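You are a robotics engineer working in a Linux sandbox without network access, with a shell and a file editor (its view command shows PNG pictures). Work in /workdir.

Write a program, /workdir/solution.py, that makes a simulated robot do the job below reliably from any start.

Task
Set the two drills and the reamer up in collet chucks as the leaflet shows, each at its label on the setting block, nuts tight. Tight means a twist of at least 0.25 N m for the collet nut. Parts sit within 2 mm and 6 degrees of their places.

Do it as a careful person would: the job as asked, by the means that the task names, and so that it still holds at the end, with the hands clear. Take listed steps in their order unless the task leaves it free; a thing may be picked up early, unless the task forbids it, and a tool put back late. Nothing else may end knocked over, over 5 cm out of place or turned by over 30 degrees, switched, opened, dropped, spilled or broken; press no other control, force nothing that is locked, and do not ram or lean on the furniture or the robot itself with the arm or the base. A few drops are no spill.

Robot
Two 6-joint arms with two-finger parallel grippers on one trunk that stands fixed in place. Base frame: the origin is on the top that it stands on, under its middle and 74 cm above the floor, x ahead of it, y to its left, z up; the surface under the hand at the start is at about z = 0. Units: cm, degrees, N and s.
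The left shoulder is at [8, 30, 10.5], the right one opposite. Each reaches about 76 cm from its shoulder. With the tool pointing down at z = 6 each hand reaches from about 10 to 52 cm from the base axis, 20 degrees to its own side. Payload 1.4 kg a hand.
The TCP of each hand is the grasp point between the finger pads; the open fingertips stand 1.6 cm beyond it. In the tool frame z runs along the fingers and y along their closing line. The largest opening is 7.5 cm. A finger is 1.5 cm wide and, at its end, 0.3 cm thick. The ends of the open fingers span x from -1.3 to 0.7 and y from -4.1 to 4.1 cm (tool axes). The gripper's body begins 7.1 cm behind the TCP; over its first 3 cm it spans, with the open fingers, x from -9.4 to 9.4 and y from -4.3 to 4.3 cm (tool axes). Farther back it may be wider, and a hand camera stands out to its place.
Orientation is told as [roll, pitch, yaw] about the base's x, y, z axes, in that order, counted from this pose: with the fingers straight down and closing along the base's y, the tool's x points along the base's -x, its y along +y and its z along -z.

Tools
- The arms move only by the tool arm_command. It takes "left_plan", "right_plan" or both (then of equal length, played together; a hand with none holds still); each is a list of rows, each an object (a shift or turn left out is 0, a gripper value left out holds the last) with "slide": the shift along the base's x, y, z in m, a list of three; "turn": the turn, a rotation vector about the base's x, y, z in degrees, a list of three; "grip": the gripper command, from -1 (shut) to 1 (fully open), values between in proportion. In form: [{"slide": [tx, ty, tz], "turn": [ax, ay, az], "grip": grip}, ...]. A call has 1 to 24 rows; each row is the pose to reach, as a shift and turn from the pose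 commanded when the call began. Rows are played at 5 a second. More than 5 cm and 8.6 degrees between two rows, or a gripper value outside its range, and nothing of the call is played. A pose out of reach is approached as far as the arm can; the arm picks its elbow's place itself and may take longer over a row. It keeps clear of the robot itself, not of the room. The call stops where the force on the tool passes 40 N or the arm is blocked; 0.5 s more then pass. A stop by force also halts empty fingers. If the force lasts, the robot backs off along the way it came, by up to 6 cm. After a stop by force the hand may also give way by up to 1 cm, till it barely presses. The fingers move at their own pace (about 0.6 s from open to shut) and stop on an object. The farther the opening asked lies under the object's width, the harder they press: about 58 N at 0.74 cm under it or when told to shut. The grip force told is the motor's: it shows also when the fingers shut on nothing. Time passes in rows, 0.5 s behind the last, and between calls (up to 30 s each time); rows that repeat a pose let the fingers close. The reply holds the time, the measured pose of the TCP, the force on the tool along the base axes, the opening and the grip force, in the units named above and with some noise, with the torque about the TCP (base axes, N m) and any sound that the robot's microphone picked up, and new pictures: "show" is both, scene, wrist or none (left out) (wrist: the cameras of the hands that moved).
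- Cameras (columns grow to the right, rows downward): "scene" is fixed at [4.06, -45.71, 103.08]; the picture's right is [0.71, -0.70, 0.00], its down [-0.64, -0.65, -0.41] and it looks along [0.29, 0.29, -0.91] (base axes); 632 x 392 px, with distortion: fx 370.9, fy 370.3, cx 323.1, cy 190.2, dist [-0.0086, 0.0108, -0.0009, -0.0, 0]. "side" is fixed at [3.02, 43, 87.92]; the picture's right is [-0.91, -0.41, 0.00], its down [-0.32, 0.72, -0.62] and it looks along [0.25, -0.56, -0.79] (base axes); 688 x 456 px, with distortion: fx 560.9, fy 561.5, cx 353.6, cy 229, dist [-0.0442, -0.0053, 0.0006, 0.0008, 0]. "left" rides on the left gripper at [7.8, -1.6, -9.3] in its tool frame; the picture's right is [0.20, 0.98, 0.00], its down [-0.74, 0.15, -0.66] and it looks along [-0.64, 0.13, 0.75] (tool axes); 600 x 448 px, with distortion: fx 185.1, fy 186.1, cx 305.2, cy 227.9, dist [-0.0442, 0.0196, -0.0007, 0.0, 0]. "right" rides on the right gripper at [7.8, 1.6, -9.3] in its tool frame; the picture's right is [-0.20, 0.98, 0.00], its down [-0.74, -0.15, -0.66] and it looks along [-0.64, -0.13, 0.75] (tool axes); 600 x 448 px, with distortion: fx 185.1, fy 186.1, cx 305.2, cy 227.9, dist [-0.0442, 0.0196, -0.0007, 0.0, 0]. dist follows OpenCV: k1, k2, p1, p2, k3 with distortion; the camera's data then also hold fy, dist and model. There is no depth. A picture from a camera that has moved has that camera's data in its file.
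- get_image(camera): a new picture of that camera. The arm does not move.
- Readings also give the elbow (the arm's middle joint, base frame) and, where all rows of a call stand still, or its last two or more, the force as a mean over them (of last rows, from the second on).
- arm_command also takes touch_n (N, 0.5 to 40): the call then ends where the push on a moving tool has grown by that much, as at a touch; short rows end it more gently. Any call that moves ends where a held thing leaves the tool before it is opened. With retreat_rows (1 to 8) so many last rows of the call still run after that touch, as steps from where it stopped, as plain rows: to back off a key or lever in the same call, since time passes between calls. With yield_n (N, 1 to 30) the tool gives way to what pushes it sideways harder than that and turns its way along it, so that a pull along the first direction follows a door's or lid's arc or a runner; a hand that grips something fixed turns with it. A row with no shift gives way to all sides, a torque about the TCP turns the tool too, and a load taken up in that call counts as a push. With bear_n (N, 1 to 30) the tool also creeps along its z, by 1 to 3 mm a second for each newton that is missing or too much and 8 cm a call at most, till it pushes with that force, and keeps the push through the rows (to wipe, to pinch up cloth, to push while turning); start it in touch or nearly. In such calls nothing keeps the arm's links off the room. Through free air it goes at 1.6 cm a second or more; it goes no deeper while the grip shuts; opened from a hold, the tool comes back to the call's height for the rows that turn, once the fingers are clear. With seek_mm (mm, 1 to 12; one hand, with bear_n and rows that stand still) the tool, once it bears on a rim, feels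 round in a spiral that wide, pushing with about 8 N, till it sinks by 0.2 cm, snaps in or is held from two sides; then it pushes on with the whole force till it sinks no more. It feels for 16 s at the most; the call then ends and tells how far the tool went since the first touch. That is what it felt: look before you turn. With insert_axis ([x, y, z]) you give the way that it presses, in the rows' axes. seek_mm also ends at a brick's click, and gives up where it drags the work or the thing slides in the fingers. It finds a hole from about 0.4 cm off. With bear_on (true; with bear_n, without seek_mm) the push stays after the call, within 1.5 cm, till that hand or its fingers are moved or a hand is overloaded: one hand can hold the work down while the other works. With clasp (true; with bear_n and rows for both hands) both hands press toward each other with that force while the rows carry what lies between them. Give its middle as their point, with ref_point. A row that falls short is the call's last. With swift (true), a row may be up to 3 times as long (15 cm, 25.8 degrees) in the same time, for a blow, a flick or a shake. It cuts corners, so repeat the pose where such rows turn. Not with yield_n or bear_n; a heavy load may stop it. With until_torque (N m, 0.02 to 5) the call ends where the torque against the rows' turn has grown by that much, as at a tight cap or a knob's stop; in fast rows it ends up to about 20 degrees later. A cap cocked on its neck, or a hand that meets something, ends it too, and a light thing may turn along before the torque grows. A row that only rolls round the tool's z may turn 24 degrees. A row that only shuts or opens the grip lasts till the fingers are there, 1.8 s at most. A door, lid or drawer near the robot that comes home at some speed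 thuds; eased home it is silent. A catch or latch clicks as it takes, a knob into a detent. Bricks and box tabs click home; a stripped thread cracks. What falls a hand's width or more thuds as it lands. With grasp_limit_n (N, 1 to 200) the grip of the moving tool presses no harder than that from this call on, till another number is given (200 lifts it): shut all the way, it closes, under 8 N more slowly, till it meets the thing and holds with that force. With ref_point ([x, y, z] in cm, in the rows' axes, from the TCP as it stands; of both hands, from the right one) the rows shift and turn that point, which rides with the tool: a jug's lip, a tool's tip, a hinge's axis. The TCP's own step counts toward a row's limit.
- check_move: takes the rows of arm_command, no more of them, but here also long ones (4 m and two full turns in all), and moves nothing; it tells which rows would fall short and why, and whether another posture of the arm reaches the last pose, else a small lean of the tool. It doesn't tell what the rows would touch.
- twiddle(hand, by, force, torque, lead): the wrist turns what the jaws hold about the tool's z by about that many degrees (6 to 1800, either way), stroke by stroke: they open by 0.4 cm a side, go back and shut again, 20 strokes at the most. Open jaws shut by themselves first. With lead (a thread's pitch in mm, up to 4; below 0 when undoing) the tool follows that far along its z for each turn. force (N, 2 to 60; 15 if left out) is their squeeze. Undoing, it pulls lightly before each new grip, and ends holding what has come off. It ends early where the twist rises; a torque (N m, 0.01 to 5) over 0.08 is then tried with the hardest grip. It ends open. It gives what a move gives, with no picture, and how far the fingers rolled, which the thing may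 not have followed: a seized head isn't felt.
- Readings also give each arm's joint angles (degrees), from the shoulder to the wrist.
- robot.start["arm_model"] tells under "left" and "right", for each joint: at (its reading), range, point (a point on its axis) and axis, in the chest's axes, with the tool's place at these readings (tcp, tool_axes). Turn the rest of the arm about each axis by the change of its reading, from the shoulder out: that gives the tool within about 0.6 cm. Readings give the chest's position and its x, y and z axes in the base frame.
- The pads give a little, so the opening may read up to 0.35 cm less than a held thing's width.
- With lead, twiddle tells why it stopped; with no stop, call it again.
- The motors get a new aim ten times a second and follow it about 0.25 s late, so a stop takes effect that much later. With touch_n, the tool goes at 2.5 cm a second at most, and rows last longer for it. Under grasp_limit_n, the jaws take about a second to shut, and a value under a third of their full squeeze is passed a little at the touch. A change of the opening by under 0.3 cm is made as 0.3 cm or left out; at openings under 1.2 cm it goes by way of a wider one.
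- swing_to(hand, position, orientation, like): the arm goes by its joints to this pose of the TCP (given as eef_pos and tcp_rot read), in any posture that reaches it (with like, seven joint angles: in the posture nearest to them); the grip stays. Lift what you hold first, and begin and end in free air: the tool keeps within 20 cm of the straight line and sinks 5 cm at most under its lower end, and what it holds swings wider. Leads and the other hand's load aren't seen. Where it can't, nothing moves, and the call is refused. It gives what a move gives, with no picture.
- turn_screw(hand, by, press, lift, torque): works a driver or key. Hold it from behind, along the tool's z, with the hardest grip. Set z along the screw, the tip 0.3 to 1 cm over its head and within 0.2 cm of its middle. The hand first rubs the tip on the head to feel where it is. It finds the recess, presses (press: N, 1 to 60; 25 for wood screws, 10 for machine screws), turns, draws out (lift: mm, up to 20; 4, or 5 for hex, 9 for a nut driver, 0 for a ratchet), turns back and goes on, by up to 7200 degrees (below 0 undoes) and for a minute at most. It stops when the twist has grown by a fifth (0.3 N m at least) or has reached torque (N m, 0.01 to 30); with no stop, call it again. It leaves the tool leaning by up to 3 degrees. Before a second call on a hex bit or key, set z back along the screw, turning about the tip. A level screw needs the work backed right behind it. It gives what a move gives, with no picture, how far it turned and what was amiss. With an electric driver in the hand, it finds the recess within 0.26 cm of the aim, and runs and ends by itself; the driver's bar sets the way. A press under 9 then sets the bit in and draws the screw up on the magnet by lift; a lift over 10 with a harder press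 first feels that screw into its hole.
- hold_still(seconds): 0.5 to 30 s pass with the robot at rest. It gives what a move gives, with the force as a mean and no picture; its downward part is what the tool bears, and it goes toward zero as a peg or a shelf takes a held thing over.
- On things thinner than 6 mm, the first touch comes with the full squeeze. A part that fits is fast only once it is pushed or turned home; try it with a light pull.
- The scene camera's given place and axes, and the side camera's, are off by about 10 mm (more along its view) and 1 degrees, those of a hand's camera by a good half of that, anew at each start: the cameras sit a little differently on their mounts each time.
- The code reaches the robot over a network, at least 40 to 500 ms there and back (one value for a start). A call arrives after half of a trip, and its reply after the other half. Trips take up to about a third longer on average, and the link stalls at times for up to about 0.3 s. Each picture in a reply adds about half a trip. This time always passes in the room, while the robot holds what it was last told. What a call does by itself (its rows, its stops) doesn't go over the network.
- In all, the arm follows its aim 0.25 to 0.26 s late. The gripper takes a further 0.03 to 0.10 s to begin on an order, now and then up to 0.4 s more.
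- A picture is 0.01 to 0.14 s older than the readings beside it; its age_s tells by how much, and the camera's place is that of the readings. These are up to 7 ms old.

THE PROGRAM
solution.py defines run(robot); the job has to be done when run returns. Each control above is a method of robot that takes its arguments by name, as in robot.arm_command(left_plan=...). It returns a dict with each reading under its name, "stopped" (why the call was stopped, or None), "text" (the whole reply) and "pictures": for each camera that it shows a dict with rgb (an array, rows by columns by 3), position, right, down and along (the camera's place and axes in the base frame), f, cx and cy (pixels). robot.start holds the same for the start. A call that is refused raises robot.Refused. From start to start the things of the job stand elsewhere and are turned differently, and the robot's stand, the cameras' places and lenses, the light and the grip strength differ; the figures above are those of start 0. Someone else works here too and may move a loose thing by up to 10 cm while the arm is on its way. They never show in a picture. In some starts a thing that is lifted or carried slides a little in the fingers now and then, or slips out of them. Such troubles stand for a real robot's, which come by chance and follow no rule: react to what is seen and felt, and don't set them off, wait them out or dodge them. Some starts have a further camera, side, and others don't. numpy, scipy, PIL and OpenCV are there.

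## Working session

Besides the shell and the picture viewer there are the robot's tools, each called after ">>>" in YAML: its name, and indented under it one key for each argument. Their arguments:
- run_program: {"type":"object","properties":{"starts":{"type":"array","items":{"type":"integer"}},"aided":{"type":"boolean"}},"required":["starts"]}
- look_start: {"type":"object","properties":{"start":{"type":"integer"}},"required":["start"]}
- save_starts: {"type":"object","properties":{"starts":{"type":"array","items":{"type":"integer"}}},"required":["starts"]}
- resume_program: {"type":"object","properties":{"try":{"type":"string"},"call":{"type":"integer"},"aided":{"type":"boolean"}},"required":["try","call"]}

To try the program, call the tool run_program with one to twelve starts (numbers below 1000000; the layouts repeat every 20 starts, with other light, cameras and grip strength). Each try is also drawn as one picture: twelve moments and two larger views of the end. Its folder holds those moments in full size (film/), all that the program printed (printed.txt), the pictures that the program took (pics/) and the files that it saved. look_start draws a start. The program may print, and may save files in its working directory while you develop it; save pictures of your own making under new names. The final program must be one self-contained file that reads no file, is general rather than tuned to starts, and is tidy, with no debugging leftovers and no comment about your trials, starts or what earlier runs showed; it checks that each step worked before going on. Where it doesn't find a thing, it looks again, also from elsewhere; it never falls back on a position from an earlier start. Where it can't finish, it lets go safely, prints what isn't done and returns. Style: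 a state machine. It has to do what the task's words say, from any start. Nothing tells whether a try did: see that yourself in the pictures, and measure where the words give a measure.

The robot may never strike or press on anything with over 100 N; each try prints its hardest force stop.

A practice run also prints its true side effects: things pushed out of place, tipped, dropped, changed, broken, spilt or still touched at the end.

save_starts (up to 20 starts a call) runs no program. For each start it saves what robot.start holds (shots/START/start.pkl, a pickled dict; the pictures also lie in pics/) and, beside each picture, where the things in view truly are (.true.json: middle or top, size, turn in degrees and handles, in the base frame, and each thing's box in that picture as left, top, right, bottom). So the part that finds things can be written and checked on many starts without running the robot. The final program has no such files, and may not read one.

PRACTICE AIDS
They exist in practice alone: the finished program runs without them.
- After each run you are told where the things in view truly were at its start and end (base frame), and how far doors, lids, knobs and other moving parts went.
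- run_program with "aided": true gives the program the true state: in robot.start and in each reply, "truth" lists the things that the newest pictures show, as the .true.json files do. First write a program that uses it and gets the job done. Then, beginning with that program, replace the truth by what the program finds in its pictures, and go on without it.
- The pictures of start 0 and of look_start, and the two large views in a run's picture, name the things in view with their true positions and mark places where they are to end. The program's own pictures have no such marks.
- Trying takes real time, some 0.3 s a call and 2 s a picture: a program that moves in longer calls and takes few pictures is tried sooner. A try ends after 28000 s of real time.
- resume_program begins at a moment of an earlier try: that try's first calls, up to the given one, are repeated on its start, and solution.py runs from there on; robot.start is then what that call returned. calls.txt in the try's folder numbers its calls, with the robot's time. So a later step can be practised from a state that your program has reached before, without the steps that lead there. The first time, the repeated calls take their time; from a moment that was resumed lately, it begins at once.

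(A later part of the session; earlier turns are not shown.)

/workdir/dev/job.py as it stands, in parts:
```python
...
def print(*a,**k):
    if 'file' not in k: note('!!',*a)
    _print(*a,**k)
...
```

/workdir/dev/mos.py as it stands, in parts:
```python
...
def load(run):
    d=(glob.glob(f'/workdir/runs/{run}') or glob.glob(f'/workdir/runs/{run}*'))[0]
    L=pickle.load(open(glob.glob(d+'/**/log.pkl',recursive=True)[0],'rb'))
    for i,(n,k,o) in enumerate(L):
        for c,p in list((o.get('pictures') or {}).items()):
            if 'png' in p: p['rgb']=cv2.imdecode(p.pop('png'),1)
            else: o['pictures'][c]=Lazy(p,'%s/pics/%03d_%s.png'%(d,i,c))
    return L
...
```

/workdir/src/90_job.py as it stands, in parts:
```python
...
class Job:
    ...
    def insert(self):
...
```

```bash
cd /workdir; cut -c1-190 runs/015_start29/notes.txt | grep -v "^\[[0-9]*\]   grip" | head -230
```

```text
[0] == SURVEY t=0 cpu=3
[9]     block [ 25.54 -23.53   2.76] yaw -90.3 tilt 0.0 
[9]     leaflet [ 61.05 -27.65  13.25] yaw -90.9 tilt 0.0 
[9]     tool_stand [ 32.99 -51.19   1.7 ] yaw -92.7 tilt 0.0 
[9]     chuck_stand [38.12  2.28  2.34] yaw 105.2 tilt 0.1 
[9]     spot drill [ 35.76 -57.57   5.56] yaw 0.0 tilt 0.0 true-est [-0.26  0.67  0.14] yaw -92.0 tilt 0
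[9]     twist drill [ 36.35 -45.18   5.56] yaw 0.0 tilt 0.0 true-est [-0.35  0.68  0.14] yaw -92.0 tilt 0
[9]     reamer [ 36.05 -51.37   5.56] yaw 0.0 tilt 0.0 true-est [-0.35  0.67  0.14] yaw -92.0 tilt 0
[9]     chuck [25.9  13.85  4.5 ] yaw 120.0 tilt 0.0 true-est [-0.4   0.55  0.  ] yaw 173.0 tilt 0
[9]     chuck [26.95 29.3   4.5 ] yaw -54.0 tilt 0.0 true-est [-0.65  0.5   0.  ] yaw 116.0 tilt 0
[9]     chuck [40.2  -5.23  5.13] yaw 45.0 tilt 0.0 true-est [-0.5   0.63 -0.03] yaw -75.0 tilt 0
[9]     nut [27.55 -3.7   1.18] yaw 0.0 tilt 0.0 true-est [-0.45  0.6   0.12] yaw 3.0 tilt 0
[9]     nut [21.4  -5.95  1.18] yaw 0.0 tilt 0.0 true-est [-0.5   0.35  0.12] yaw 4.0 tilt 0
[9]     nut [17.65 17.45  1.18] yaw 0.0 tilt 0.0 true-est [-0.85  0.85  0.12] yaw -14.0 tilt 0
[9]     large collet [ 21.4  -54.1    1.75] yaw 0.0 tilt 0.0 true-est [-0.2   0.5   0.05] yaw 9.0 tilt 0
[9]     small collet [ 22.45 -48.1    1.75] yaw 0.0 tilt 0.0 true-est [-0.15  0.5   0.05] yaw 102.0 tilt 0
[9]     medium collet [ 26.65 -42.4    1.75] yaw 0.0 tilt 0.0 true-est [-0.25  0.5   0.05] yaw -93.0 tilt 0
[9] == CHOOSE t=26 cpu=19
[9]    plan right chuck [25.9  13.85  4.5 ] yaw 120.0 tilt 0.0 true-est [-0.4   0.55  0.  ] yaw 173.0 tilt 0 -> 2 pitch 25 tilt 25
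[9] == APPROACH t=26 cpu=20
[11]   track chuck [26.03 13.84  4.52] yaw 172.0 tilt 0.3 true-est [-0.53  0.56 -0.02] yaw 173.0 tilt 0 sup 0.78 len 348 off 1.4
[11] == CHOOSE t=51 cpu=21
[11]    plan right chuck [26.03 13.84  4.52] yaw 172.0 tilt 0.3 true-est [-0.53  0.56 -0.02] yaw 173.0 tilt 0 -> 2 pitch 25 tilt 25
[11] == APPROACH t=51 cpu=21
[12]   track chuck [25.94 13.86  4.58] yaw 172.5 tilt 0.4 true-est [-0.44  0.54 -0.08] yaw 173.0 tilt 0 sup 0.78 len 357 off 4.5
[12] == GRASP t=55 cpu=21
[13]   track chuck [25.96 13.91  4.6 ] yaw 172.4 tilt 0.4 true-est [-0.46  0.49 -0.1 ] yaw 173.0 tilt 0 sup 0.80 len 388 off 2.4
[14]   play p [25.75 13.92  8.11] w 5.21 F [ 0.03 -0.11  0.51] T [-0.01  0.    0.  ]
[15]   play p [25.99 13.81  8.08] w 5.21 F [-1.11 -1.29 -0.58] T [-0.01 -0.02  0.01]
[17]   track chuck [25.68 13.38  6.69] yaw 172.6 tilt 1.3 true-est [-0.48  0.42 -0.19] yaw 173.0 tilt 1 sup 0.81 len 335 off 1.6
[17]   load [45.28  1.44  1.28] F [-0.8  -1.89 -5.21] w 3.19
[17] == CARRY t=64 cpu=22
[18]   track chuck [ 25.99 -31.56  10.93] yaw 90.0 tilt 0.8 true-est [-0.39  0.56  0.07] yaw 90.0 tilt 1 sup 0.78 len 329 off 0.7
[18]   load [0.47 5.68 0.78] F [-0.1 -0.1 -5. ] w 3.19
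[18] == INSERT t=70 cpu=22
[19]   track chuck [ 26.28 -32.    10.1 ] yaw 90.2 tilt 0.4 true-est [-0.38  0.5   0.  ] yaw 90.0 tilt 1 sup 0.69 len 329 off 0.6
[19]   load [0.05 4.84 0.41] F [-0.44  0.19 -3.56] w 3.19
[20]   track chuck [ 26.27 -32.01   9.62] yaw 89.7 tilt 0.1 true-est [-0.47  0.51  0.08] yaw 89.0 tilt 0 sup 0.69 len 332 off 0.4
[20]   load [0.02 4.37 0.1 ] F [ 0.97 -0.12 -3.71] w 3.19
[21]    stopped: stopped in row 13 (right hand): the force on the tool changed by as much as was asked; the
[21]   play p [ 26.26 -31.86   8.61] w 3.19 F [-1.  -0.1 -0.4] T [-0.06 -0.06  0.  ]
[21]   track chuck [ 26.42 -32.01   5.27] yaw 89.4 tilt 0.4 true-est [-0.42  0.51  0.03] yaw 89.0 tilt 0 sup 0.66 len 278 off 0.3
[21]   load [0.19 0.01 0.48] F [-1.  -0.1 -0.4] w 3.19
[21] == RELEASE t=77 cpu=22
[23]   track chuck [ 26.4  -32.02   5.25] yaw 89.4 tilt 0.4 true-est [-0.4   0.52  0.05] yaw 89.0 tilt 0 sup 0.70 len 331 off 1.8
[23] == CHOOSE t=80 cpu=22
[23]    plan right chuck [40.2  -5.23  5.13] yaw 45.0 tilt 0.0 true-est [-0.5   0.63 -0.03] yaw -75.0 tilt 0 -> 1 pitch 15 tilt 15
[23] == APPROACH t=80 cpu=23
[24]   track chuck [40.22 -5.19  5.08] yaw 104.2 tilt 0.6 true-est [-0.52  0.59  0.02] yaw -75.0 tilt 0 sup 0.75 len 359 off 1.0
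[24] == CHOOSE t=85 cpu=23
[24]    plan right chuck [40.22 -5.19  5.08] yaw 104.2 tilt 0.6 true-est [-0.52  0.59  0.02] yaw -75.0 tilt 0 -> 1 pitch 15 tilt 16
[24] == APPROACH t=85 cpu=23
[25]   track chuck [40.22 -5.23  5.08] yaw 104.2 tilt 0.6 true-est [-0.52  0.63  0.02] yaw -75.0 tilt 0 sup 0.72 len 330 off 0.5
[25] == GRASP t=87 cpu=24
[26]   track chuck [40.2  -5.26  5.09] yaw 104.2 tilt 0.5 true-est [-0.5   0.66  0.01] yaw -75.0 tilt 0 sup 0.69 len 364 off 0.8
[27]   play p [40.04 -5.43  8.59] w 5.18 F [-0.2  -0.08  0.48] T [0.   0.01 0.01]
[29]   track chuck [40.06 -5.48 10.05] yaw 105.1 tilt 0.5 true-est [-0.46  0.68  0.05] yaw -75.0 tilt 1 sup 0.77 len 326 off 1.5
[29]   load [22.69  4.79  0.47] F [-2.1  -1.54 -4.92] w 3.19
[29] == CARRY t=95 cpu=24
[30]   track chuck [ 26.32 -23.58  10.79] yaw 90.0 tilt 0.2 true-est [-0.42  0.58  0.11] yaw -90.0 tilt 1 sup 0.70 len 336 off 0.8
[30]   load [0.04 5.53 0.17] F [ 0.1 -0.3 -3.7] w 3.19
[30] == INSERT t=98 cpu=24
[31]   track chuck [ 26.27 -23.55  10.1 ] yaw 89.6 tilt 0.0 true-est [-0.37  0.55  0.1 ] yaw -90.0 tilt 0 sup 0.70 len 332 off 0.4
[31]   load [0.02 4.84 0.05] F [ 0.35  0.21 -3.73] w 3.19
[32]   track chuck [ 26.27 -23.54   9.64] yaw 89.6 tilt 0.1 true-est [-0.37  0.54  0.06] yaw -90.0 tilt 0 sup 0.70 len 332 off 0.3
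[32]   load [0.02 4.38 0.04] F [ 1.27 -0.1  -3.7 ] w 3.19
[33]    stopped: stopped in row 13 (right hand): the force on the tool changed by as much as was asked; the
[33]   play p [ 26.11 -23.47   8.63] w 3.19 F [-0.4 -0.9 -0.5] T [0.1  0.06 0.03]
[33]   track chuck [ 26.39 -23.55   5.24] yaw 89.6 tilt 0.4 true-est [-0.39  0.55  0.06] yaw -90.0 tilt 0 sup 0.72 len 261 off 0.4
[33]   load [ 0.15 -0.03  0.39] F [-0.4 -0.9 -0.5] w 3.19
[33] == RELEASE t=105 cpu=24
[35]   track chuck [ 26.36 -23.55   5.26] yaw 89.6 tilt 0.3 true-est [-0.36  0.55  0.04] yaw -90.0 tilt 0 sup 0.68 len 360 off 1.3
[35] == CHOOSE t=109 cpu=24
[35]    plan left chuck [26.95 29.3   4.5 ] yaw -54.0 tilt 0.0 true-est [-0.65  0.5   0.  ] yaw 116.0 tilt 0 -> 0 pitch 25 tilt 25
[35] == APPROACH t=109 cpu=25
[37]   track chuck [26.88 29.29  4.52] yaw -63.6 tilt 0.3 true-est [-0.58  0.51 -0.02] yaw 116.0 tilt 0 sup 0.72 len 374 off 1.6
[37] == CHOOSE t=116 cpu=25
[37]    plan left chuck [26.88 29.29  4.52] yaw -63.6 tilt 0.3 true-est [-0.58  0.51 -0.02] yaw 116.0 tilt 0 -> 0 pitch 25 tilt 25
[37] == APPROACH t=116 cpu=25
[38]   track chuck [26.77 29.28  4.54] yaw -63.7 tilt 0.2 true-est [-0.47  0.52 -0.04] yaw 116.0 tilt 0 sup 0.73 len 381 off 1.2
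[38] == GRASP t=118 cpu=25
[39]   track chuck [26.76 29.29  4.55] yaw -63.8 tilt 0.1 true-est [-0.46  0.51 -0.05] yaw 116.0 tilt 0 sup 0.73 len 412 off 2.0
[40]   play p [26.66 29.37  8.1 ] w 5.15 F [-0.09  0.34  0.44] T [-0.03  0.05 -0.05]
[42]   track chuck [26.2  29.36  6.78] yaw -64.0 tilt 1.8 true-est [-0.5   0.44 -0.08] yaw 116.0 tilt 2 sup 0.74 len 357 off 1.5
[42]   load [44.42  1.52  1.78] F [-0.06 -0.43 -4.8 ] w 3.16
[42] == CARRY t=126 cpu=26
[43]   track chuck [ 26.23 -14.69  10.21] yaw -91.1 tilt 0.9 true-est [-0.43  0.69  0.09] yaw 89.0 tilt 1 sup 0.73 len 353 off 0.5
[43]   load [0.48 4.96 0.94] F [ 0.6 -1.  -4.1] w 3.16
[43] == INSERT t=131 cpu=26
[44]   track chuck [ 26.28 -15.17   9.93] yaw -90.3 tilt 0.1 true-est [-0.48  0.67  0.07] yaw 90.0 tilt 0 sup 0.72 len 353 off 0.2
[44]   load [0.08 4.68 0.09] F [ 0.26 -0.49 -4.12] w 3.16
[45]   track chuck [ 26.32 -15.13   9.73] yaw -90.3 tilt 0.1 true-est [-0.42  0.63  0.07] yaw 90.0 tilt 0 sup 0.71 len 353 off 0.2
[45]   load [0.02 4.47 0.15] F [ 1.09 -2.81 -3.39] w 3.16
[46]   play p [ 26.35 -14.99   8.81] w 3.16 F [-0.1 -3.7 -0.7] T [0.06 0.02 0.  ]
[46]   track chuck [ 26.46 -15.14   5.25] yaw -89.8 tilt 0.5 true-est [-0.46  0.64  0.05] yaw 90.0 tilt 0 sup 0.70 len 293 off 0.5
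[46]   load [ 0.18 -0.01  0.53] F [-0.1 -3.7 -0.7] w 3.16
[46] == RELEASE t=138 cpu=26
[48]   track chuck [ 26.43 -15.12   5.24] yaw -89.4 tilt 0.3 true-est [-0.43  0.62  0.06] yaw 90.0 tilt 0 sup 0.73 len 375 off 1.6
[48] == CHOOSE t=142 cpu=26
[48]    plan right medium collet [ 26.65 -42.4    1.75] yaw 0.0 tilt 0.0 true-est [-0.25  0.5   0.05] yaw -93.0 tilt 0 -> 2 pitch 15 tilt 15
[48] == APPROACH t=142 cpu=27
[51]   track medium collet [ 26.66 -42.53   1.75] yaw -0.0 tilt 0.0 true-est [-0.26  0.63  0.05] yaw -93.0 tilt 0 sup 0.48 len 143 off 0.3
[51] == GRASP t=154 cpu=27
[52]   track medium collet [ 26.66 -42.53   1.75] yaw 0.0 tilt 0.1 true-est [-0.26  0.63  0.05] yaw -93.0 tilt 0 sup 0.52 len 164 off 0.4
[53]   play p [ 26.48 -42.31   3.89] w 4.48 F [ 0.36 -0.14  0.88] T [0.01 0.01 0.02]
[55]   track medium collet [ 26.66 -42.51   4.13] yaw 0.2 tilt 1.1 true-est [-0.26  0.61 -0.03] yaw -93.0 tilt 0 sup 0.61 len 140 off 1.3
[55]   load [10.4  -5.04  1.32] F [ 0.72  0.25 -1.75] w 2.44
[55] == CARRY t=161 cpu=27
[56]   track medium collet [ 26.26 -32.16  13.11] yaw 28.6 tilt 0.2 true-est [-0.26  0.56 -0.01] yaw -64.0 tilt 1 sup 0.65 len 133 off 0.5
[56]   load [0.1  3.93 0.53] F [ 0.4  0.1 -0.9] w 2.44
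[56] == INSERT t=164 cpu=27
[57]   track medium collet [ 26.32 -32.13  12.33] yaw 28.5 tilt 0.1 true-est [-0.22  0.63 -0.03] yaw -64.0 tilt 1 sup 0.64 len 136 off 0.5
[57]   load [0.03 3.16 0.34] F [ 0.74 -0.17  0.28] w 2.44
[58]   track medium collet [ 26.3  -32.14  11.88] yaw 28.5 tilt 0.1 true-est [-0.2   0.64  0.02] yaw -64.0 tilt 1 sup 0.65 len 136 off 0.1
[58]   load [0.04 2.71 0.44] F [0.94 0.05 0.03] w 2.44
[59]   play p [ 25.98 -32.04  11.85] w 2.44 F [-0.1 -0.2 -1. ] T [ 0.01 -0.02 -0.02]
[59]   track medium collet [ 26.26 -32.11   9.73] yaw 28.4 tilt 0.5 true-est [-0.26  0.61 -0.03] yaw -64.0 tilt 2 sup 0.58 len 99 off 0.2
[59]   load [0.05 0.56 0.07] F [-0.1 -0.2 -1. ] w 2.44
[59] == RELEASE t=170 cpu=28
[61]   track medium collet [ 26.22 -32.1    9.16] yaw 28.4 tilt 0.2 true-est [-0.22  0.6   0.04] yaw -64.0 tilt 0 sup 0.51 len 128 off 1.4
[61] == CHOOSE t=174 cpu=28
[61]    plan right small collet [ 22.45 -48.1    1.75] yaw 0.0 tilt 0.0 true-est [-0.15  0.5   0.05] yaw 102.0 tilt 0 -> 1 pitch 15 tilt 15
[61] == APPROACH t=174 cpu=28
[62]   track small collet [ 22.46 -48.25   1.74] yaw -0.0 tilt 0.1 true-est [-0.16  0.65  0.06] yaw 102.0 tilt 0 sup 0.39 len 143 off 0.5
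[62] == GRASP t=178 cpu=28
[63]   track small collet [ 22.45 -48.26   1.74] yaw 0.0 tilt 0.1 true-est [-0.15  0.66  0.06] yaw 102.0 tilt 0 sup 0.41 len 165 off 0.6
[64]   play p [ 22.34 -48.18   4.03] w 4.45 F [0.15 0.24 0.53] T [-0.05  0.01  0.03]
[66]   track small collet [ 22.34 -48.17   4.2 ] yaw 0.1 tilt 1.4 true-est [-0.14  0.57  0.  ] yaw 102.0 tilt 0 sup 0.55 len 134 off 1.5
[66]   load [24.87 -4.96  1.54] F [-0.4  -0.33 -1.26] w 2.41
[66] == CARRY t=185 cpu=28
[67]   track small collet [ 26.45 -23.82  13.11] yaw 74.3 tilt 0.6 true-est [-0.25  0.62 -0.01] yaw 176.0 tilt 2 sup 0.66 len 137 off 0.5
[67]   load [0.26 3.95 0.25] F [ 0.   0.7 -1.6] w 2.41
[67] == INSERT t=190 cpu=29
[68]   track small collet [ 26.21 -23.56  12.27] yaw 74.9 tilt 0.1 true-est [-0.31  0.56  0.03] yaw 177.0 tilt 1 sup 0.63 len 137 off 0.4
[68]   load [0.14 3.11 0.27] F [ 0.78  0.34 -0.23] w 2.41
[69]   track small collet [ 26.3  -23.53  11.9 ] yaw 74.9 tilt 0.2 true-est [-0.3   0.63 -0.  ] yaw 177.0 tilt 2 sup 0.68 len 137 off 0.4
[69]   load [0.07 2.74 0.3 ] F [ 0.18  0.25 -0.16] w 2.41
[70]   play p [ 26.13 -23.5   11.7 ] w 2.41 F [-0.5  0.1 -0.7] T [ 0.    0.01 -0.01]
[70]   track small collet [ 26.27 -23.55   9.47] yaw 74.6 tilt 0.2 true-est [-0.27  0.65  0.03] yaw 177.0 tilt 2 sup 0.64 len 101 off 0.1
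[70]   load [0.08 0.31 0.31] F [-0.5  0.1 -0.7] w 2.41
[70] == RELEASE t=196 cpu=29
[72]   track small collet [ 26.32 -23.56   9.15] yaw 74.6 tilt 0.1 true-est [-0.32  0.56  0.05] yaw 177.0 tilt 0 sup 0.51 len 130 off 0.7
[72] == CHOOSE t=199 cpu=29
[72]    plan right large collet [ 21.4  -54.1    1.75] yaw 0.0 tilt 0.0 true-est [-0.2   0.5   0.05] yaw 9.0 tilt 0 -> 0 pitch 15 tilt 15
[72] == APPROACH t=199 cpu=29
[73]   track large collet [ 21.32 -54.2    1.75] yaw 0.0 tilt 0.0 true-est [-0.12  0.6   0.05] yaw 9.0 tilt 0 sup 0.45 len 146 off 0.4
[73] == GRASP t=204 cpu=29
[74]   track large collet [ 21.31 -54.22   1.75] yaw 0.0 tilt 0.1 true-est [-0.11  0.62  0.05] yaw 9.0 tilt 0 sup 0.46 len 164 off 1.0
[75]   play p [ 21.2  -54.1    3.89] w 4.51 F [ 0.51 -0.21  0.42] T [-0.02 -0.01 -0.02]
[77]   track large collet [ 21.25 -54.29   4.21] yaw 0.1 tilt 0.9 true-est [-0.15  0.59 -0.01] yaw 9.0 tilt 0 sup 0.56 len 139 off 1.2
[77]   load [39.5  -4.94  1.08] F [ 0.   -0.33 -1.48] w 2.44
[77] == CARRY t=211 cpu=30
[78]   track large collet [ 26.3  -15.07  13.1 ] yaw 90.5 tilt 0.5 true-est [-0.3   0.67 -0.  ] yaw 99.0 tilt 1 sup 0.66 len 137 off 0.6
[78]   load [0.08 3.91 0.95] F [ 0.4  0.2 -0.4] w 2.44
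[78] == INSERT t=216 cpu=30
[79]   track large collet [ 26.38 -15.12  12.43] yaw 91.0 tilt 0.6 true-est [-0.28  0.62 -0.03] yaw 100.0 tilt 1 sup 0.67 len 137 off 0.4
[79]   load [0.08 3.24 0.52] F [1.08 0.73 0.22] w 2.44
[80]   track large collet [ 26.29 -15.11  11.87] yaw 91.3 tilt 0.7 true-est [-0.29  0.61  0.03] yaw 100.0 tilt 2 sup 0.68 len 137 off 0.3
[80]   load [0.08 2.68 0.2 ] F [1.24 0.36 0.19] w 2.44
[81]   play p [ 26.1  -15.12  11.86] w 2.44 F [ 0.2 -0.1 -0.3] T [ 0.   -0.01  0.02]
[81]   track large collet [ 26.34 -15.02   9.85] yaw 92.3 tilt 0.7 true-est [-0.34  0.62 -0.05] yaw 101.0 tilt 2 sup 0.61 len 113 off 0.3
[81]   load [0.04 0.66 0.2 ] F [ 0.2 -0.1 -0.3] w 2.44
[81] == RELEASE t=222 cpu=30
[83]   track large collet [ 26.33 -15.03   9.19] yaw 92.3 tilt 0.2 true-est [-0.33  0.63  0.01] yaw 102.0 tilt 0 sup 0.47 len 128 off 0.8
[83] == CHOOSE t=225 cpu=30
[83]    plan right reamer [ 36.05 -51.37   5.56] yaw 0.0 tilt 0.0 true-est [-0.35  0.67  0.14] yaw -92.0 tilt 0 -> 2 pitch 25 tilt 25
[83] == APPROACH t=225 cpu=30
[84]   track reamer [ 36.2  -51.63   5.55] yaw 0.0 tilt 0.3 true-est [-0.5   0.93  0.15] yaw -92.0 tilt 0 sup 0.64 len 113 off 0.6
[84] == GRASP t=230 cpu=31
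[85]   track reamer [ 36.19 -51.62   5.56] yaw 0.0 tilt 0.2 true-est [-0.49  0.92  0.14] yaw -92.0 tilt 0 sup 0.59 len 139 off 1.4
[86]   play p [ 36.27 -51.59   7.18] w 3.02 F [-0.48  0.15  0.31] T [0.   0.06 0.  ]
[88]   track reamer [ 36.1  -51.59   9.47] yaw 0.0 tilt 1.3 true-est [-0.3   0.79  0.23] yaw -92.0 tilt 1 sup 0.61 len 117 off 2.2
[88]   load [21.71 -2.11  1.46] F [ 0.14  0.04 -1.36] w 0.87
[88] == CARRY t=238 cpu=31
[89]   track reamer [ 26.28 -32.11  17.7 ] yaw 28.4 tilt 0.4 true-est [-0.48  0.61  0.2 ] yaw -64.0 tilt 1 sup 0.60 len 117 off 0.9
[89]   load [0.03 6.12 0.09] F [ 0.4 -0.7 -0.5] w 0.87
[89] == INSERT t=241 cpu=31
[90]   track reamer [ 26.17 -32.07  16.93] yaw 28.4 tilt 0.2 true-est [-0.47  0.67  0.17] yaw -63.0 tilt 1 sup 0.68 len 117 off 0.6
[90]   load [0.13 5.35 0.29] F [0.55 0.53 0.55] w 0.87
[91]   track reamer [ 26.25 -32.13  16.47] yaw 28.3 tilt 0.2 true-est [-0.55  0.63  0.23] yaw -64.0 tilt 1 sup 0.68 len 117 off 0.7
[91]   load [0.06 4.89 0.19] F [ 0.49  0.3  -0.3 ] w 0.87
[92]    stopped: stopped in row 14 (right hand): the force on the tool changed by as much as was asked; the
[92]   play p [ 26.56 -32.    13.08] w 0.87 F [-1.   0.1  0.7] T [0.01 0.02 0.  ]
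[92]   track reamer [ 26.52 -32.13  11.42] yaw 28.2 tilt 1.0 true-est [-0.52  0.63  0.28] yaw -63.0 tilt 1 NOFIT
[92]   load [ 0.29 -0.16  0.57] F [-1.   0.1  0.7] w 0.87
[92] == RELEASE t=248 cpu=31
[94]   track reamer [ 26.55 -32.15  11.91] yaw 28.2 tilt 2.8 true-est [-0.55  0.65 -0.21] yaw -64.0 tilt 0 sup 0.75 len 123 off 2.1
[94] == CHOOSE t=252 cpu=31
[94]    plan right twist drill [ 36.35 -45.18   5.56] yaw 0.0 tilt 0.0 true-est [-0.35  0.68  0.14] yaw -92.0 tilt 0 -> 1 pitch 25 tilt 25
[94] == APPROACH t=252 cpu=32
[95]   track twist drill [ 36.28 -45.23   5.55] yaw 0.0 tilt 0.6 true-est [-0.28  0.73  0.15] yaw -92.0 tilt 0 sup 0.65 len 111 off 0.6
[95] == GRASP t=256 cpu=32
[96]   track twist drill [ 36.37 -45.31   5.54] yaw 0.0 tilt 1.2 true-est [-0.37  0.81  0.16] yaw -92.0 tilt 0 sup 0.64 len 134 off 0.9
[97]   play p [ 36.39 -45.2    7.27] w 2.77 F [-0.79  0.11  0.41] T [0.   0.03 0.  ]
[99]   track twist drill [ 36.39 -45.31   9.51] yaw 0.1 tilt 0.9 true-est [-0.39  0.81  0.19] yaw -92.0 tilt 0 sup 0.87 len 106 off 1.4
[99]   load [24.04 -2.06  0.8 ] F [-0.21  0.22 -1.14] w 0.64
[99] == CARRY t=264 cpu=32
[100]   track twist drill [ 26.25 -23.64  17.55] yaw 45.1 tilt 0.7 true-est [-0.45  0.54  0.25] yaw -47.0 tilt 0 sup 0.92 len 106 off 0.8
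[100]   load [0.1  5.98 0.35] F [ 0.1 -0.6  0. ] w 0.67
[100] == INSERT t=268 cpu=32
[101]   track twist drill [ 26.18 -23.56  16.95] yaw 44.8 tilt 0.1 true-est [-0.48  0.56  0.25] yaw -47.0 tilt 1 sup 0.91 len 105 off 0.5
[101]   load [0.14 5.38 0.25] F [0.2  0.5  0.49] w 0.67
[102]   track twist drill [ 26.34 -23.54  16.45] yaw 44.7 tilt 0.4 true-est [-0.54  0.54  0.25] yaw -47.0 tilt 0 sup 0.90 len 105 off 0.3
[102]   load [0.05 4.88 0.19] F [0.57 0.43 0.41] w 0.67
[103]   play p [ 26.35 -23.39  13.13] w 0.67 F [-1.9 -1.   3.6] T [-0.08  0.12 -0.02]
[103]   track twist drill [ 26.42 -23.56  11.36] yaw 44.6 tilt 0.9 true-est [-0.52  0.56  0.24] yaw -47.0 tilt 0 NOFIT
[103]   load [ 0.17 -0.22  0.65] F [-1.9 -1.   3.6] w 0.67
[103] == RELEASE t=275 cpu=33
[105]   track twist drill [ 26.42 -23.56  11.41] yaw 44.5 tilt 1.0 true-est [-0.52  0.56  0.29] yaw -47.0 tilt 0 sup 0.64 len 106 off 0.9
[105] == CHOOSE t=279 cpu=33
[105]    plan right spot drill [ 35.76 -57.57   5.56] yaw 0.0 tilt 0.0 true-est [-0.26  0.67  0.14] yaw -92.0 tilt 0 -> 0 pitch 25 tilt 25
[105] == APPROACH t=279 cpu=33
[106]   track spot drill [ 35.58 -57.44   5.54] yaw 0.0 tilt 1.1 true-est [-0.08  0.54  0.16] yaw -92.0 tilt 0 sup 0.66 len 120 off 1.2
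[106] == GRASP t=284 cpu=33
[107]   track spot drill [ 35.61 -57.51   5.51] yaw 0.0 tilt 1.9 true-est [-0.11  0.61  0.19] yaw -92.0 tilt 0 sup 0.73 len 143 off 1.5
[108]   play p [ 35.55 -57.51   7.33] w 3.16 F [-0.8   1.11  0.33] T [-0.01 -0.03  0.01]
[110]   track spot drill [ 35.62 -57.63   9.54] yaw 0.0 tilt 1.6 true-est [-0.12  0.63  0.06] yaw -92.0 tilt 0 sup 0.86 len 119 off 1.2
[110]   load [43.71 -2.06  1.31] F [-0.02  0.02 -1.53] w 1.09
[110] == CARRY t=292 cpu=33
[111]   track spot drill [ 26.31 -15.16  17.76] yaw 76.8 tilt 0.6 true-est [-0.31  0.56  0.14] yaw -16.0 tilt 1 sup 0.81 len 115 off 0.6
[111]   load [0.15 6.16 0.3 ] F [-0.3 -0.7  0.1] w 1.09
[111] == INSERT t=297 cpu=33
[112]   track spot drill [ 26.31 -15.07  16.81] yaw 76.7 tilt 0.3 true-est [-0.31  0.57  0.09] yaw -16.0 tilt 1 sup 0.81 len 115 off 0.5
[112]   load [0.05 5.21 0.29] F [ 1.15  0.28 -0.04] w 1.09
[113]   track spot drill [ 26.29 -15.08  16.42] yaw 77.2 tilt 0.2 true-est [-0.39  0.58  0.18] yaw -15.0 tilt 1 sup 0.82 len 115 off 0.5
[113]   load [0.08 4.81 0.42] F [0.6  0.56 0.04] w 1.09
[114]   play p [ 26.3  -15.06  13.17] w 1.09 F [-0.1  0.8  4.8] T [-0.05  0.05  0.01]
[114]   track spot drill [ 26.37 -15.02  11.5 ] yaw 77.4 tilt 0.9 true-est [-0.37  0.62  0.2 ] yaw -15.0 tilt 0 NOFIT
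[114]   load [ 0.09 -0.11  0.38] F [-0.1  0.8  4.8] w 1.09
[114] == RELEASE t=304 cpu=34
```

```bash
cd /workdir && f(){ echo "--- $1"; grep -B${2:-4} '!!' runs/015_start$1/notes.txt | grep -v "  grip" | cut -c1-170 | head -${3:-14}; }; f 29 3 4; f 4 3 10; grep "collet \[" runs/015_start4/notes.txt | head -3|cut -c1-150; f 26 2 12; grep "collet \[" runs/015_start26/notes.txt | head -3|cut -c1-150; f 36 7 8; f 31 6 8; f 23 14 15
```

```text
--- 29
[114] == RELEASE t=304 cpu=34
[116]   track spot drill [ 26.4  -15.02  11.08] yaw 77.4 tilt 1.3 true-est [-0.4   0.52  0.62] yaw -15.0 tilt 0 sup 0.84 len 104 off 1.3
[116] !! release: the spot drill does not sit in its place
--
--- 4
[62]    plan right small collet [ 29.05 -60.4    1.75] yaw 0.0 tilt 0.0 true-est [0.15 0.   0.05] yaw -87.0 tilt 0 -> 1 pitch 15 tilt 15
[62] == APPROACH t=178 cpu=26
[63]   track small collet [ 29.05 -60.4    1.75] yaw 0.0 tilt 0.0 true-est [0.15 0.   0.05] yaw -87.0 tilt 0 NOFIT
[63] !! approach: the small collet is not where it was
--
[77]    plan right large collet [ 11.5  -47.35   1.75] yaw 0.0 tilt 0.0 true-est [ 0.2  -0.25  0.05] yaw 165.0 tilt 0 -> 0 pitch 15 tilt 15
[77] == APPROACH t=216 cpu=29
[78]   track large collet [ 11.5  -47.35   1.75] yaw 0.0 tilt 0.0 true-est [-5.4   1.05  0.05] yaw 165.0 tilt 1 NOFIT
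[78] !! approach: the large collet is not where it was
--
[9]     large collet [ 11.5  -47.35   1.75] yaw 0.0 tilt 0.0 true-est [ 0.2  -0.25  0.05] yaw 165.0 tilt 0
[9]     small collet [ 29.05 -60.4    1.75] yaw 0.0 tilt 0.0 true-est [0.15 0.   0.05] yaw -87.0 tilt 0
[9]     medium collet [ 24.25 -38.05   1.75] yaw 0.0 tilt 0.0 true-est [ 0.15 -0.15  0.05] yaw 105.0 tilt 0
--- 26
[57]   track large collet [ 31.4  -19.54   9.24] yaw 74.7 tilt 2.2 true-est [-0.4   0.04 -0.04] yaw -112.0 tilt 0 sup 0.49 len 122 off 1.5
[57] == CHOOSE t=176 cpu=28
[57] !! choose: no medium collet is within reach
--
[69] == APPROACH t=208 cpu=32
[70]   track small collet [ 20.95 -62.8    1.75] yaw 0.0 tilt 0.0 true-est [-0.55  0.2   0.05] yaw -20.0 tilt 0 NOFIT
[70] !! approach: the small collet is not where it was
--
[85] == GRASP t=255 cpu=37
[86]   track small collet [ 20.93 -62.73   1.75] yaw -0.0 tilt 0.1 true-est [-0.53  0.13  0.05] yaw -20.0 tilt 0 NOFIT
[86] !! grasp: the small collet is not where it was
[9]     large collet [ 27.4  -60.55   1.75] yaw 0.0 tilt 0.0 true-est [0.2  0.35 0.05] yaw 174.0 tilt 0
[46]    plan right large collet [ 27.4  -60.55   1.75] yaw 0.0 tilt 0.0 true-est [0.2  0.35 0.05] yaw 174.0 tilt 0 -> 0 pitch 15 tilt 15
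[47]   track large collet [ 28.04 -60.21   1.74] yaw -0.0 tilt 0.0 true-est [-0.44  0.01  0.06] yaw 174.0 tilt 0 sup 0.40 len 146 off 1.7
--- 36
[77] == APPROACH t=204 cpu=28
[78]   track large collet [ 23.68 -35.39   1.75] yaw -0.0 tilt 0.1 true-est [-0.38  0.09  0.05] yaw -62.0 tilt 0 sup 0.52 len 148 off 0.5
[78] == GRASP t=208 cpu=29
[79]   track large collet [ 23.69 -35.4    1.75] yaw 0.0 tilt 0.1 true-est [-0.39  0.1   0.05] yaw -62.0 tilt 0 sup 0.48 len 148 off 0.3
[80]   play p [ 22.06 -34.86   9.26] w 4.55 F [-1.4  0.6 -0.3] T [-0.03  0.04 -0.03]
[81]   play p [ 22.06 -34.87   9.26] w 4.55 F [-0.3  0.6 -0.4] T [-0.04  0.06  0.  ]
[82]   play p [ 22.06 -34.87   9.26] w 4.55 F [-0.2  1.1 -0.4] T [-0.01  0.03  0.  ]
[82] !! grasp: the hand does not get to the large collet: None
--- 31
[66]   play p [ 20.89 -56.42   3.8 ] w 4.51 F [0.1  0.1  0.37] T [ 0.    0.02 -0.01]
[68]   track small collet [ 21.02 -56.72   4.12] yaw -0.1 tilt 1.0 true-est [ 0.18  0.22 -0.02] yaw -89.0 tilt 0 sup 0.52 len 148 off 1.1
[68]   load [39.9  -5.09  0.97] F [ 0.09 -0.48 -1.47] w 2.46
[68] == CARRY t=172 cpu=29
[69]    stopped: stopped in row 7 (right hand): the held thing left the tool; the commanded pose is now the
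[69] !! carry: the small collet is no longer held properly
--
[92]   track large collet [30.56 -9.41  9.96] yaw 105.4 tilt 0.2 true-est [ 0.44  0.01 -0.06] yaw 102.0 tilt 2 sup 0.60 len 135 off 0.2
--- 23
[131]   track twist drill [ 30.61 -28.46  15.3 ] yaw 29.8 tilt 0.8 true-est [0.09 0.36 0.8 ] yaw -77.0 tilt 2 sup 0.93 len 61 off 0.1
[131]   load [0.18 3.65 0.37] F [-0.2  0.4  0. ] w 0.68
[132]   track twist drill [ 30.53 -28.15  16.91] yaw 29.8 tilt 0.1 true-est [0.07 0.35 0.89] yaw -77.0 tilt 3 sup 0.91 len 77 off 0.1
[132]   load [0.2  5.27 0.37] F [-0.43 -0.65 -1.51] w 0.68
[133]   track twist drill [ 30.42 -28.22  16.56] yaw 29.8 tilt 0.3 true-est [0.08 0.42 0.84] yaw -77.0 tilt 3 sup 0.88 len 77 off 0.1
[133]   load [0.16 4.92 0.26] F [1.03 0.14 0.49] w 0.68
[134]    stopped: stopped in row 7 (right hand): the force on the tool changed by as much as was asked; the 
[134]   play p [ 30.26 -28.11  17.36] w 0.68 F [-1.8 -0.2 -0.2] T [-0.03  0.02  0.01]
[134]   track twist drill [ 30.47 -28.21  15.31] yaw 29.9 tilt 0.5 true-est [0.13 0.41 0.89] yaw -77.0 tilt 3 sup 0.94 len 61 off 0.1
[134]   load [0.14 3.67 0.08] F [-1.8 -0.2 -0.2] w 0.68
[135]    stopped: stopped in row 3 (right hand): the force on the tool changed by as much as was asked; the 
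[135]   play p [ 30.23 -27.99  17.34] w 0.68 F [-0.7 -1.1  0.6] T [-0.02  0.    0.03]
[135]   track twist drill [ 30.51 -28.19  15.3 ] yaw 29.5 tilt 0.6 true-est [0.09 0.39 0.9 ] yaw -77.0 tilt 3 sup 0.94 len 61 off 0.0
[135]   load [0.15 3.65 0.11] F [-0.7 -1.1  0.6] w 0.68
[135] !! insert: the twist drill does not go in
```

```bash
cd /workdir && python3 - <<'E'
import sys; sys.path.insert(0,'dev')
from mos import *
L=load('015_start36')
for i in (78,79,80): print(i,L[i][2]['text'][:900].replace('\n',' | '),'\n')
E
grep -n "plan.*large" runs/015_start36/notes.txt | cut -c1-200; awk -F'[][]' '$2>=118 && $2<=131' runs/015_start23/notes.txt | cut -c1-150 | grep -v "  grip"
```

```text
78 time: 207.9 | left_eef_pos: [13.6, 46.13, 18.9] | left_tcp_rot: [-0.9, -4.5, 71.4] | left_contact_force: [-0.4, -0.3, 0.8] | left_wrist_torque: [0.02, -0.02, 0.02] | left_width: 7.46 | left_grip_force: 0.1 | left_joint angles: [-66.4, -13.1, 0.0, 100.8, 87.7, 89.5, 4.9] | left_elbow: [4.41, 26.4, 36.2] | right_eef_pos: [21.85, -35.65, 9.91] | right_tcp_rot: [-0.6, -20.3, -15.2] | right_contact_force: [0.6, 0.4, 0.7] | right_wrist_torque: [-0.01, 0.02, -0.01] | right_width: 4.85 | right_grip_force: 0.0 | right_joint angles: [-19.4, -33.5, 0.0, 133.9, 59.3, 89.2, -3.9] | right_elbow: [-5.91, -25.78, 32.51] | right joints allow a turn about the tool's z of: [130.0, -120.0] | chest position: [0.0, 0.0, 10.49] | chest axes: [[1.0, 0.0, 0.0], [0.0, 1.0, 0.0], [0.0, 0.0, 1.0]] 

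79 time: 209.4 | left_eef_pos: [13.6, 46.13, 18.9] | left_tcp_rot: [-0.9, -4.5, 71.4] | left_contact_force: [-0.2, -0.2, 0.2] | left_wrist_torque: [0.0, -0.02, 0.02] | left_width: 7.46 | left_grip_force: 0.0 | left_joint angles: [-66.4, -13.1, 0.0, 100.8, 87.7, 89.5, 4.9] | left_elbow: [4.41, 26.4, 36.2] | right_eef_pos: [21.85, -35.69, 9.87] | right_tcp_rot: [-0.6, -20.1, -15.2] | right_contact_force: [-1.1, 0.5, 0.4] | right_wrist_torque: [0.0, 0.01, -0.01] | right_width: 4.55 | right_grip_force: 0.1 | right_joint angles: [-19.5, -33.3, 0.0, 133.9, 59.2, 89.1, -4.1] | right_elbow: [-5.8, -25.8, 32.61] | right hand out of reach, approached as far as the arm can: row 1 (row 1: the arm would meet the robot's body; short by 1.5 cm and 0.0 degrees) | right joints allow a turn about the tool's z of: [130.0, -120.0] | chest position: [0.0, 0.0, 10.49] | chest axes: [[1.0, 0.0, 0.0], [0.0, 1.0, 0.0], [0.0, 0.0, 1.0]] 

80 time: 210.4 | left_eef_pos: [13.6, 46.13, 18.9] | left_tcp_rot: [-0.9, -4.5, 71.4] | left_contact_force: [-0.5, -1.5, -0.7] | left_wrist_torque: [0.04, -0.05, -0.03] | left_width: 7.46 | left_grip_force: 0.1 | left_joint angles: [-66.4, -13.1, 0.0, 100.8, 87.7, 89.5, 4.9] | left_elbow: [4.41, 26.4, 36.2] | right_eef_pos: [21.86, -35.69, 9.88] | right_tcp_rot: [-0.6, -20.2, -15.2] | right_contact_force: [-1.4, 0.6, -0.3] | right_wrist_torque: [-0.03, 0.04, -0.03] | right_width: 4.55 | right_grip_force: 0.0 | right_joint angles: [-19.5, -33.3, 0.0, 133.9, 59.2, 89.1, -4.1] | right_elbow: [-5.8, -25.8, 32.61] | right hand out of reach, approached as far as the arm can: row 1 (row 1: the arm would meet the robot's body; short by 0.6 cm and 0.0 degrees) | right joints allow a turn about the tool's z of: [130.0, -120.0] | chest position: [0.0, 0.0, 10.49] | chest axes: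 [[1.0, 0.0, 0.0], [0.0, 1.0, 0.0], [0.0, 0.0, 1.0]] 

170:[77]    plan right large collet [ 23.5  -35.35   1.75] yaw 0.0 tilt 0.0 true-est [-0.2   0.05  0.05] yaw -62.0 tilt 0 -> 0 pitch 15 tilt 15
199:[96]    plan right large collet [ 23.69 -35.4    1.74] yaw 0.0 tilt 0.1 true-est [-0.39  0.1   0.06] yaw -62.0 tilt 0 -> 0 pitch 15 tilt 15
228:[115]    plan right large collet [ 23.69 -35.39   1.74] yaw 0.0 tilt 0.2 true-est [-0.39  0.09  0.06] yaw -62.0 tilt 0 -> 0 pitch 15 tilt 15
[118]    stopped: stopped in row 3 (right hand): the force on the tool changed by as much as was asked; the 
[118]   play p [ 30.45 -28.27  17.34] w 0.68 F [-0.6  0.   0. ] T [-0.03 -0.05  0.  ]
[118]   track twist drill [ 30.69 -28.46  15.31] yaw 30.1 tilt 1.0 true-est [0.11 0.36 0.79] yaw -76.0 tilt 2 sup 0.94 len 61 off 0.0
[118]   load [0.27 3.67 0.55] F [-0.6  0.   0. ] w 0.68
[119]   track twist drill [ 30.46 -28.2   16.81] yaw 30.1 tilt 0.2 true-est [0.14 0.4  0.89] yaw -76.0 tilt 3 sup 0.92 len 77 off 0.1
[119]   load [0.16 5.17 0.25] F [-1.04 -0.18 -0.97] w 0.68
[120]   track twist drill [ 30.47 -28.21  16.64] yaw 30.2 tilt 0.2 true-est [0.13 0.41 0.86] yaw -76.0 tilt 3 sup 0.89 len 77 off 0.2
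[120]   load [0.14 5.   0.28] F [0.35 0.09 0.1 ] w 0.68
[121]    stopped: stopped in row 7 (right hand): the force on the tool changed by as much as was asked; the 
[121]   play p [ 30.24 -28.16  17.34] w 0.68 F [-1.4  0.3 -0.2] T [-0.01  0.02  0.01]
[121]   track twist drill [ 30.47 -28.33  15.31] yaw 30.2 tilt 0.5 true-est [0.13 0.43 0.89] yaw -76.0 tilt 3 sup 0.94 len 61 off 0.1
[121]   load [0.04 3.67 0.2 ] F [-1.4  0.3 -0.2] w 0.68
[122]    stopped: stopped in row 3 (right hand): the force on the tool changed by as much as was asked; the 
[122]   play p [ 30.34 -28.1   17.35] w 0.68 F [-0.9 -0.3  0.8] T [ 0.01 -0.01 -0.01]
[122]   track twist drill [ 30.56 -28.29  15.32] yaw 30.3 tilt 0.5 true-est [0.14 0.39 0.88] yaw -76.0 tilt 3 sup 0.95 len 61 off 0.1
[122]   load [0.04 3.67 0.33] F [-0.9 -0.3  0.8] w 0.68
[123]   track twist drill [ 30.55 -28.26  16.85] yaw 30.3 tilt 0.7 true-est [0.15 0.36 0.85] yaw -76.0 tilt 3 sup 0.89 len 77 off 0.1
[123]   load [0.11 5.2  0.31] F [-0.95  0.6  -1.1 ] w 0.68
[124]   track twist drill [ 30.22 -28.25  16.47] yaw 29.9 tilt 0.4 true-est [0.08 0.35 0.83] yaw -76.0 tilt 3 sup 0.90 len 77 off 0.2
[124]   load [0.32 4.83 0.34] F [0.71 0.03 0.45] w 0.68
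[125]   track twist drill [ 30.34 -28.32  16.55] yaw 29.9 tilt 0.5 true-est [0.16 0.42 0.85] yaw -76.0 tilt 3 sup 0.89 len 77 off 0.1
[125]   load [0.17 4.9  0.12] F [ 0.19  0.46 -0.48] w 0.68
[126]    stopped: stopped in row 7 (right hand): the force on the tool changed by as much as was asked; the 
[126]   play p [ 30.17 -28.26  17.34] w 0.68 F [-1.2  0.5 -0.9] T [0.02 0.   0.  ]
[126]   track twist drill [ 30.39 -28.43  15.32] yaw 29.9 tilt 0.4 true-est [0.11 0.43 0.88] yaw -76.0 tilt 3 sup 0.92 len 61 off 0.1
[126]   load [0.15 3.67 0.1 ] F [-1.2  0.5 -0.9] w 0.68
[127]    stopped: stopped in row 3 (right hand): the force on the tool changed by as much as was asked; the 
[127]   play p [ 30.15 -28.24  17.36] w 0.68 F [-1.1  0.8 -0.4] T [-0.04  0.    0.03]
[127]   track twist drill [ 30.39 -28.44  15.32] yaw 29.9 tilt 0.9 true-est [0.11 0.44 0.88] yaw -76.0 tilt 2 sup 0.92 len 61 off 0.1
[127]   load [0.17 3.68 0.45] F [-1.1  0.8 -0.4] w 0.68
[128]   track twist drill [ 30.76 -28.32  16.86] yaw 30.0 tilt 0.6 true-est [0.14 0.42 0.84] yaw -76.0 tilt 3 sup 0.94 len 77 off 0.2
[128]   load [0.26 5.22 0.11] F [-1.18  0.14 -1.08] w 0.68
[129]   track twist drill [ 30.57 -28.47  16.54] yaw 29.8 tilt 0.3 true-est [0.13 0.37 0.86] yaw -77.0 tilt 3 sup 0.90 len 77 off 0.1
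[129]   load [0.15 4.89 0.28] F [-0.18  0.36 -0.46] w 0.68
[130]    stopped: stopped in row 7 (right hand): the force on the tool changed by as much as was asked; the 
[130]   play p [ 30.4  -28.26  17.36] w 0.68 F [-1.5 -1.1 -0.4] T [-0.01  0.    0.  ]
[130]   track twist drill [ 30.63 -28.44  15.3 ] yaw 29.8 tilt 0.6 true-est [0.07 0.44 0.8 ] yaw -76.0 tilt 3 sup 0.94 len 61 off 0.0
[130]   load [0.16 3.66 0.1 ] F [-1.5 -1.1 -0.4] w 0.68
[131]    stopped: stopped in row 3 (right hand): the force on the tool changed by as much as was asked; the 
[131]   play p [ 30.39 -28.39  17.32] w 0.68 F [-0.2  0.4  0. ] T [ 0.02 -0.02 -0.01]
[131]   track twist drill [ 30.61 -28.46  15.3 ] yaw 29.8 tilt 0.8 true-est [0.09 0.36 0.8 ] yaw -77.0 tilt 2 sup 0.93 len 61 off 0.1
[131]   load [0.18 3.65 0.37] F [-0.2  0.4  0. ] w 0.68
```

```bash
cd /workdir && grep -n "twist" runs/015_start23/notes.txt | grep -v "^[0-9]*:\[1[12-9][0-9]" | cut -c1-150 | head -14;  awk -F'[][]' '$2>=106 && $2<=116' runs/015_start23/notes.txt | cut -c1-150 | grep -v "  grip" | grep -v track | head -24; python3 dev/mos.py 015_start23 3 2.2 112:170,120,400,330 113:170,120,400,330 121:170,120,400,330
```

```text
7:[9]     twist drill [ 43.84 -52.53   5.54] yaw 0.0 tilt 0.0 true-est [0.36 0.23 0.16] yaw -106.0 tilt 0
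204:[98]    plan right twist drill [ 43.84 -52.53   5.54] yaw 0.0 tilt 0.0 true-est [0.36 0.13 0.16] yaw -106.0 tilt 0 -> 1 pitch 15 tilt 15
206:[99]   track twist drill [ 43.7  -52.69   5.53] yaw 0.0 tilt 0.8 true-est [0.5  0.29 0.17] yaw -106.0 tilt 0 sup 0.59 len 98 off 0.8
208:[100]   track twist drill [ 43.78 -52.76   5.52] yaw 0.0 tilt 1.6 true-est [0.42 0.36 0.18] yaw -106.0 tilt 0 sup 0.71 len 123 off 1.0
212:[104]   track twist drill [ 43.94 -52.89   9.37] yaw 0.1 tilt 2.5 true-est [0.16 0.49 0.63] yaw -106.0 tilt 1 sup 0.82 len 77 off 1.8
215:[105]   track twist drill [ 30.63 -28.68  17.51] yaw 29.9 tilt 1.0 true-est [0.17 0.38 0.69] yaw -76.0 tilt 2 sup 0.89 len 77 off 1.5
218:[106]   track twist drill [ 30.25 -28.26  16.9 ] yaw 30.0 tilt 0.8 true-est [0.15 0.36 0.7 ] yaw -76.0 tilt 2 sup 0.89 len 79 off 0.8
220:[107]   track twist drill [ 30.57 -28.28  16.49] yaw 30.1 tilt 0.5 true-est [0.23 0.38 0.71] yaw -76.0 tilt 2 sup 0.90 len 78 off 0.4
224:[108]   track twist drill [ 30.4  -28.29  15.41] yaw 30.2 tilt 0.5 true-est [0.2  0.39 0.79] yaw -76.0 tilt 2 sup 0.93 len 62 off 0.3
228:[109]   track twist drill [ 30.42 -28.29  15.38] yaw 30.5 tilt 0.5 true-est [0.18 0.39 0.82] yaw -76.0 tilt 3 sup 0.93 len 62 off 0.2
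502:[200] !! finish: the twist drill is no longer held properly
[106]   load [0.24 5.26 0.34] F [-0.16 -0.15 -0.18] w 0.68
[107]   load [0.1  4.85 0.05] F [-0.82 -0.11 -0.94] w 0.68
[108]    stopped: stopped in row 7 (right hand): the force on the tool changed by as much as was asked; the 
[108]   play p [ 30.23 -28.11  17.33] w 0.68 F [-1.8 -1.1 -0.2] T [-0.01  0.05 -0.03]
[108]   load [0.1  3.77 0.03] F [-1.8 -1.1 -0.2] w 0.68
[109]    stopped: stopped in row 3 (right hand): the force on the tool changed by as much as was asked; the 
[109]   play p [ 30.22 -28.17  17.33] w 0.68 F [-1.3 -0.4  1.9] T [-0.02  0.02  0.01]
[109]   load [0.08 3.74 0.08] F [-1.3 -0.4  1.9] w 0.68
[110]   load [0.31 5.22 0.33] F [-1.08 -0.03 -1.01] w 0.68
[111]   load [0.17 4.81 0.18] F [1.24 0.27 0.52] w 0.68
[112]   load [0.09 4.77 0.04] F [0.2  0.39 0.04] w 0.68
[113]    stopped: stopped in row 7 (right hand): the force on the tool changed by as much as was asked; the 
[113]   play p [ 30.3  -28.2   17.32] w 0.68 F [-2.2  0.3 -0.1] T [ 0.02 -0.01 -0.01]
[113]   load [0.07 3.7  0.33] F [-2.2  0.3 -0.1] w 0.68
[114]    stopped: stopped in row 3 (right hand): the force on the tool changed by as much as was asked; the 
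[114]   play p [ 30.24 -28.19  17.33] w 0.68 F [-2.6 -0.3  0.9] T [-0.01  0.02  0.03]
[114]   load [0.04 3.68 0.33] F [-2.6 -0.3  0.9] w 0.68
[115]   load [0.2  5.42 0.21] F [-1.36 -0.02 -1.27] w 0.68
[116]   load [0.16 4.8  0.43] F [0.78 0.22 0.41] w 0.68[ WARN:0@0.026] global loadsave.cpp:275 findDecoder imread_('/workdir/runs/015_start23/pics/113_right.png'): can't open/read file: check file path/integrity
Traceback (most recent call last):
  File "/workdir/dev/mos.py", line 27, in <module>
    im=p['rgb'][:,:,::-1].copy()
       ~^^^^^^^
  File "/workdir/dev/mos.py", line 5, in __missing__
    if k=='rgb': return cv2.imread(s.f)[:,:,::-1].copy()
                        ~~~~~~~~~~~~~~~^^^^^^^^^^
TypeError: 'NoneType' object is not subscriptable
```

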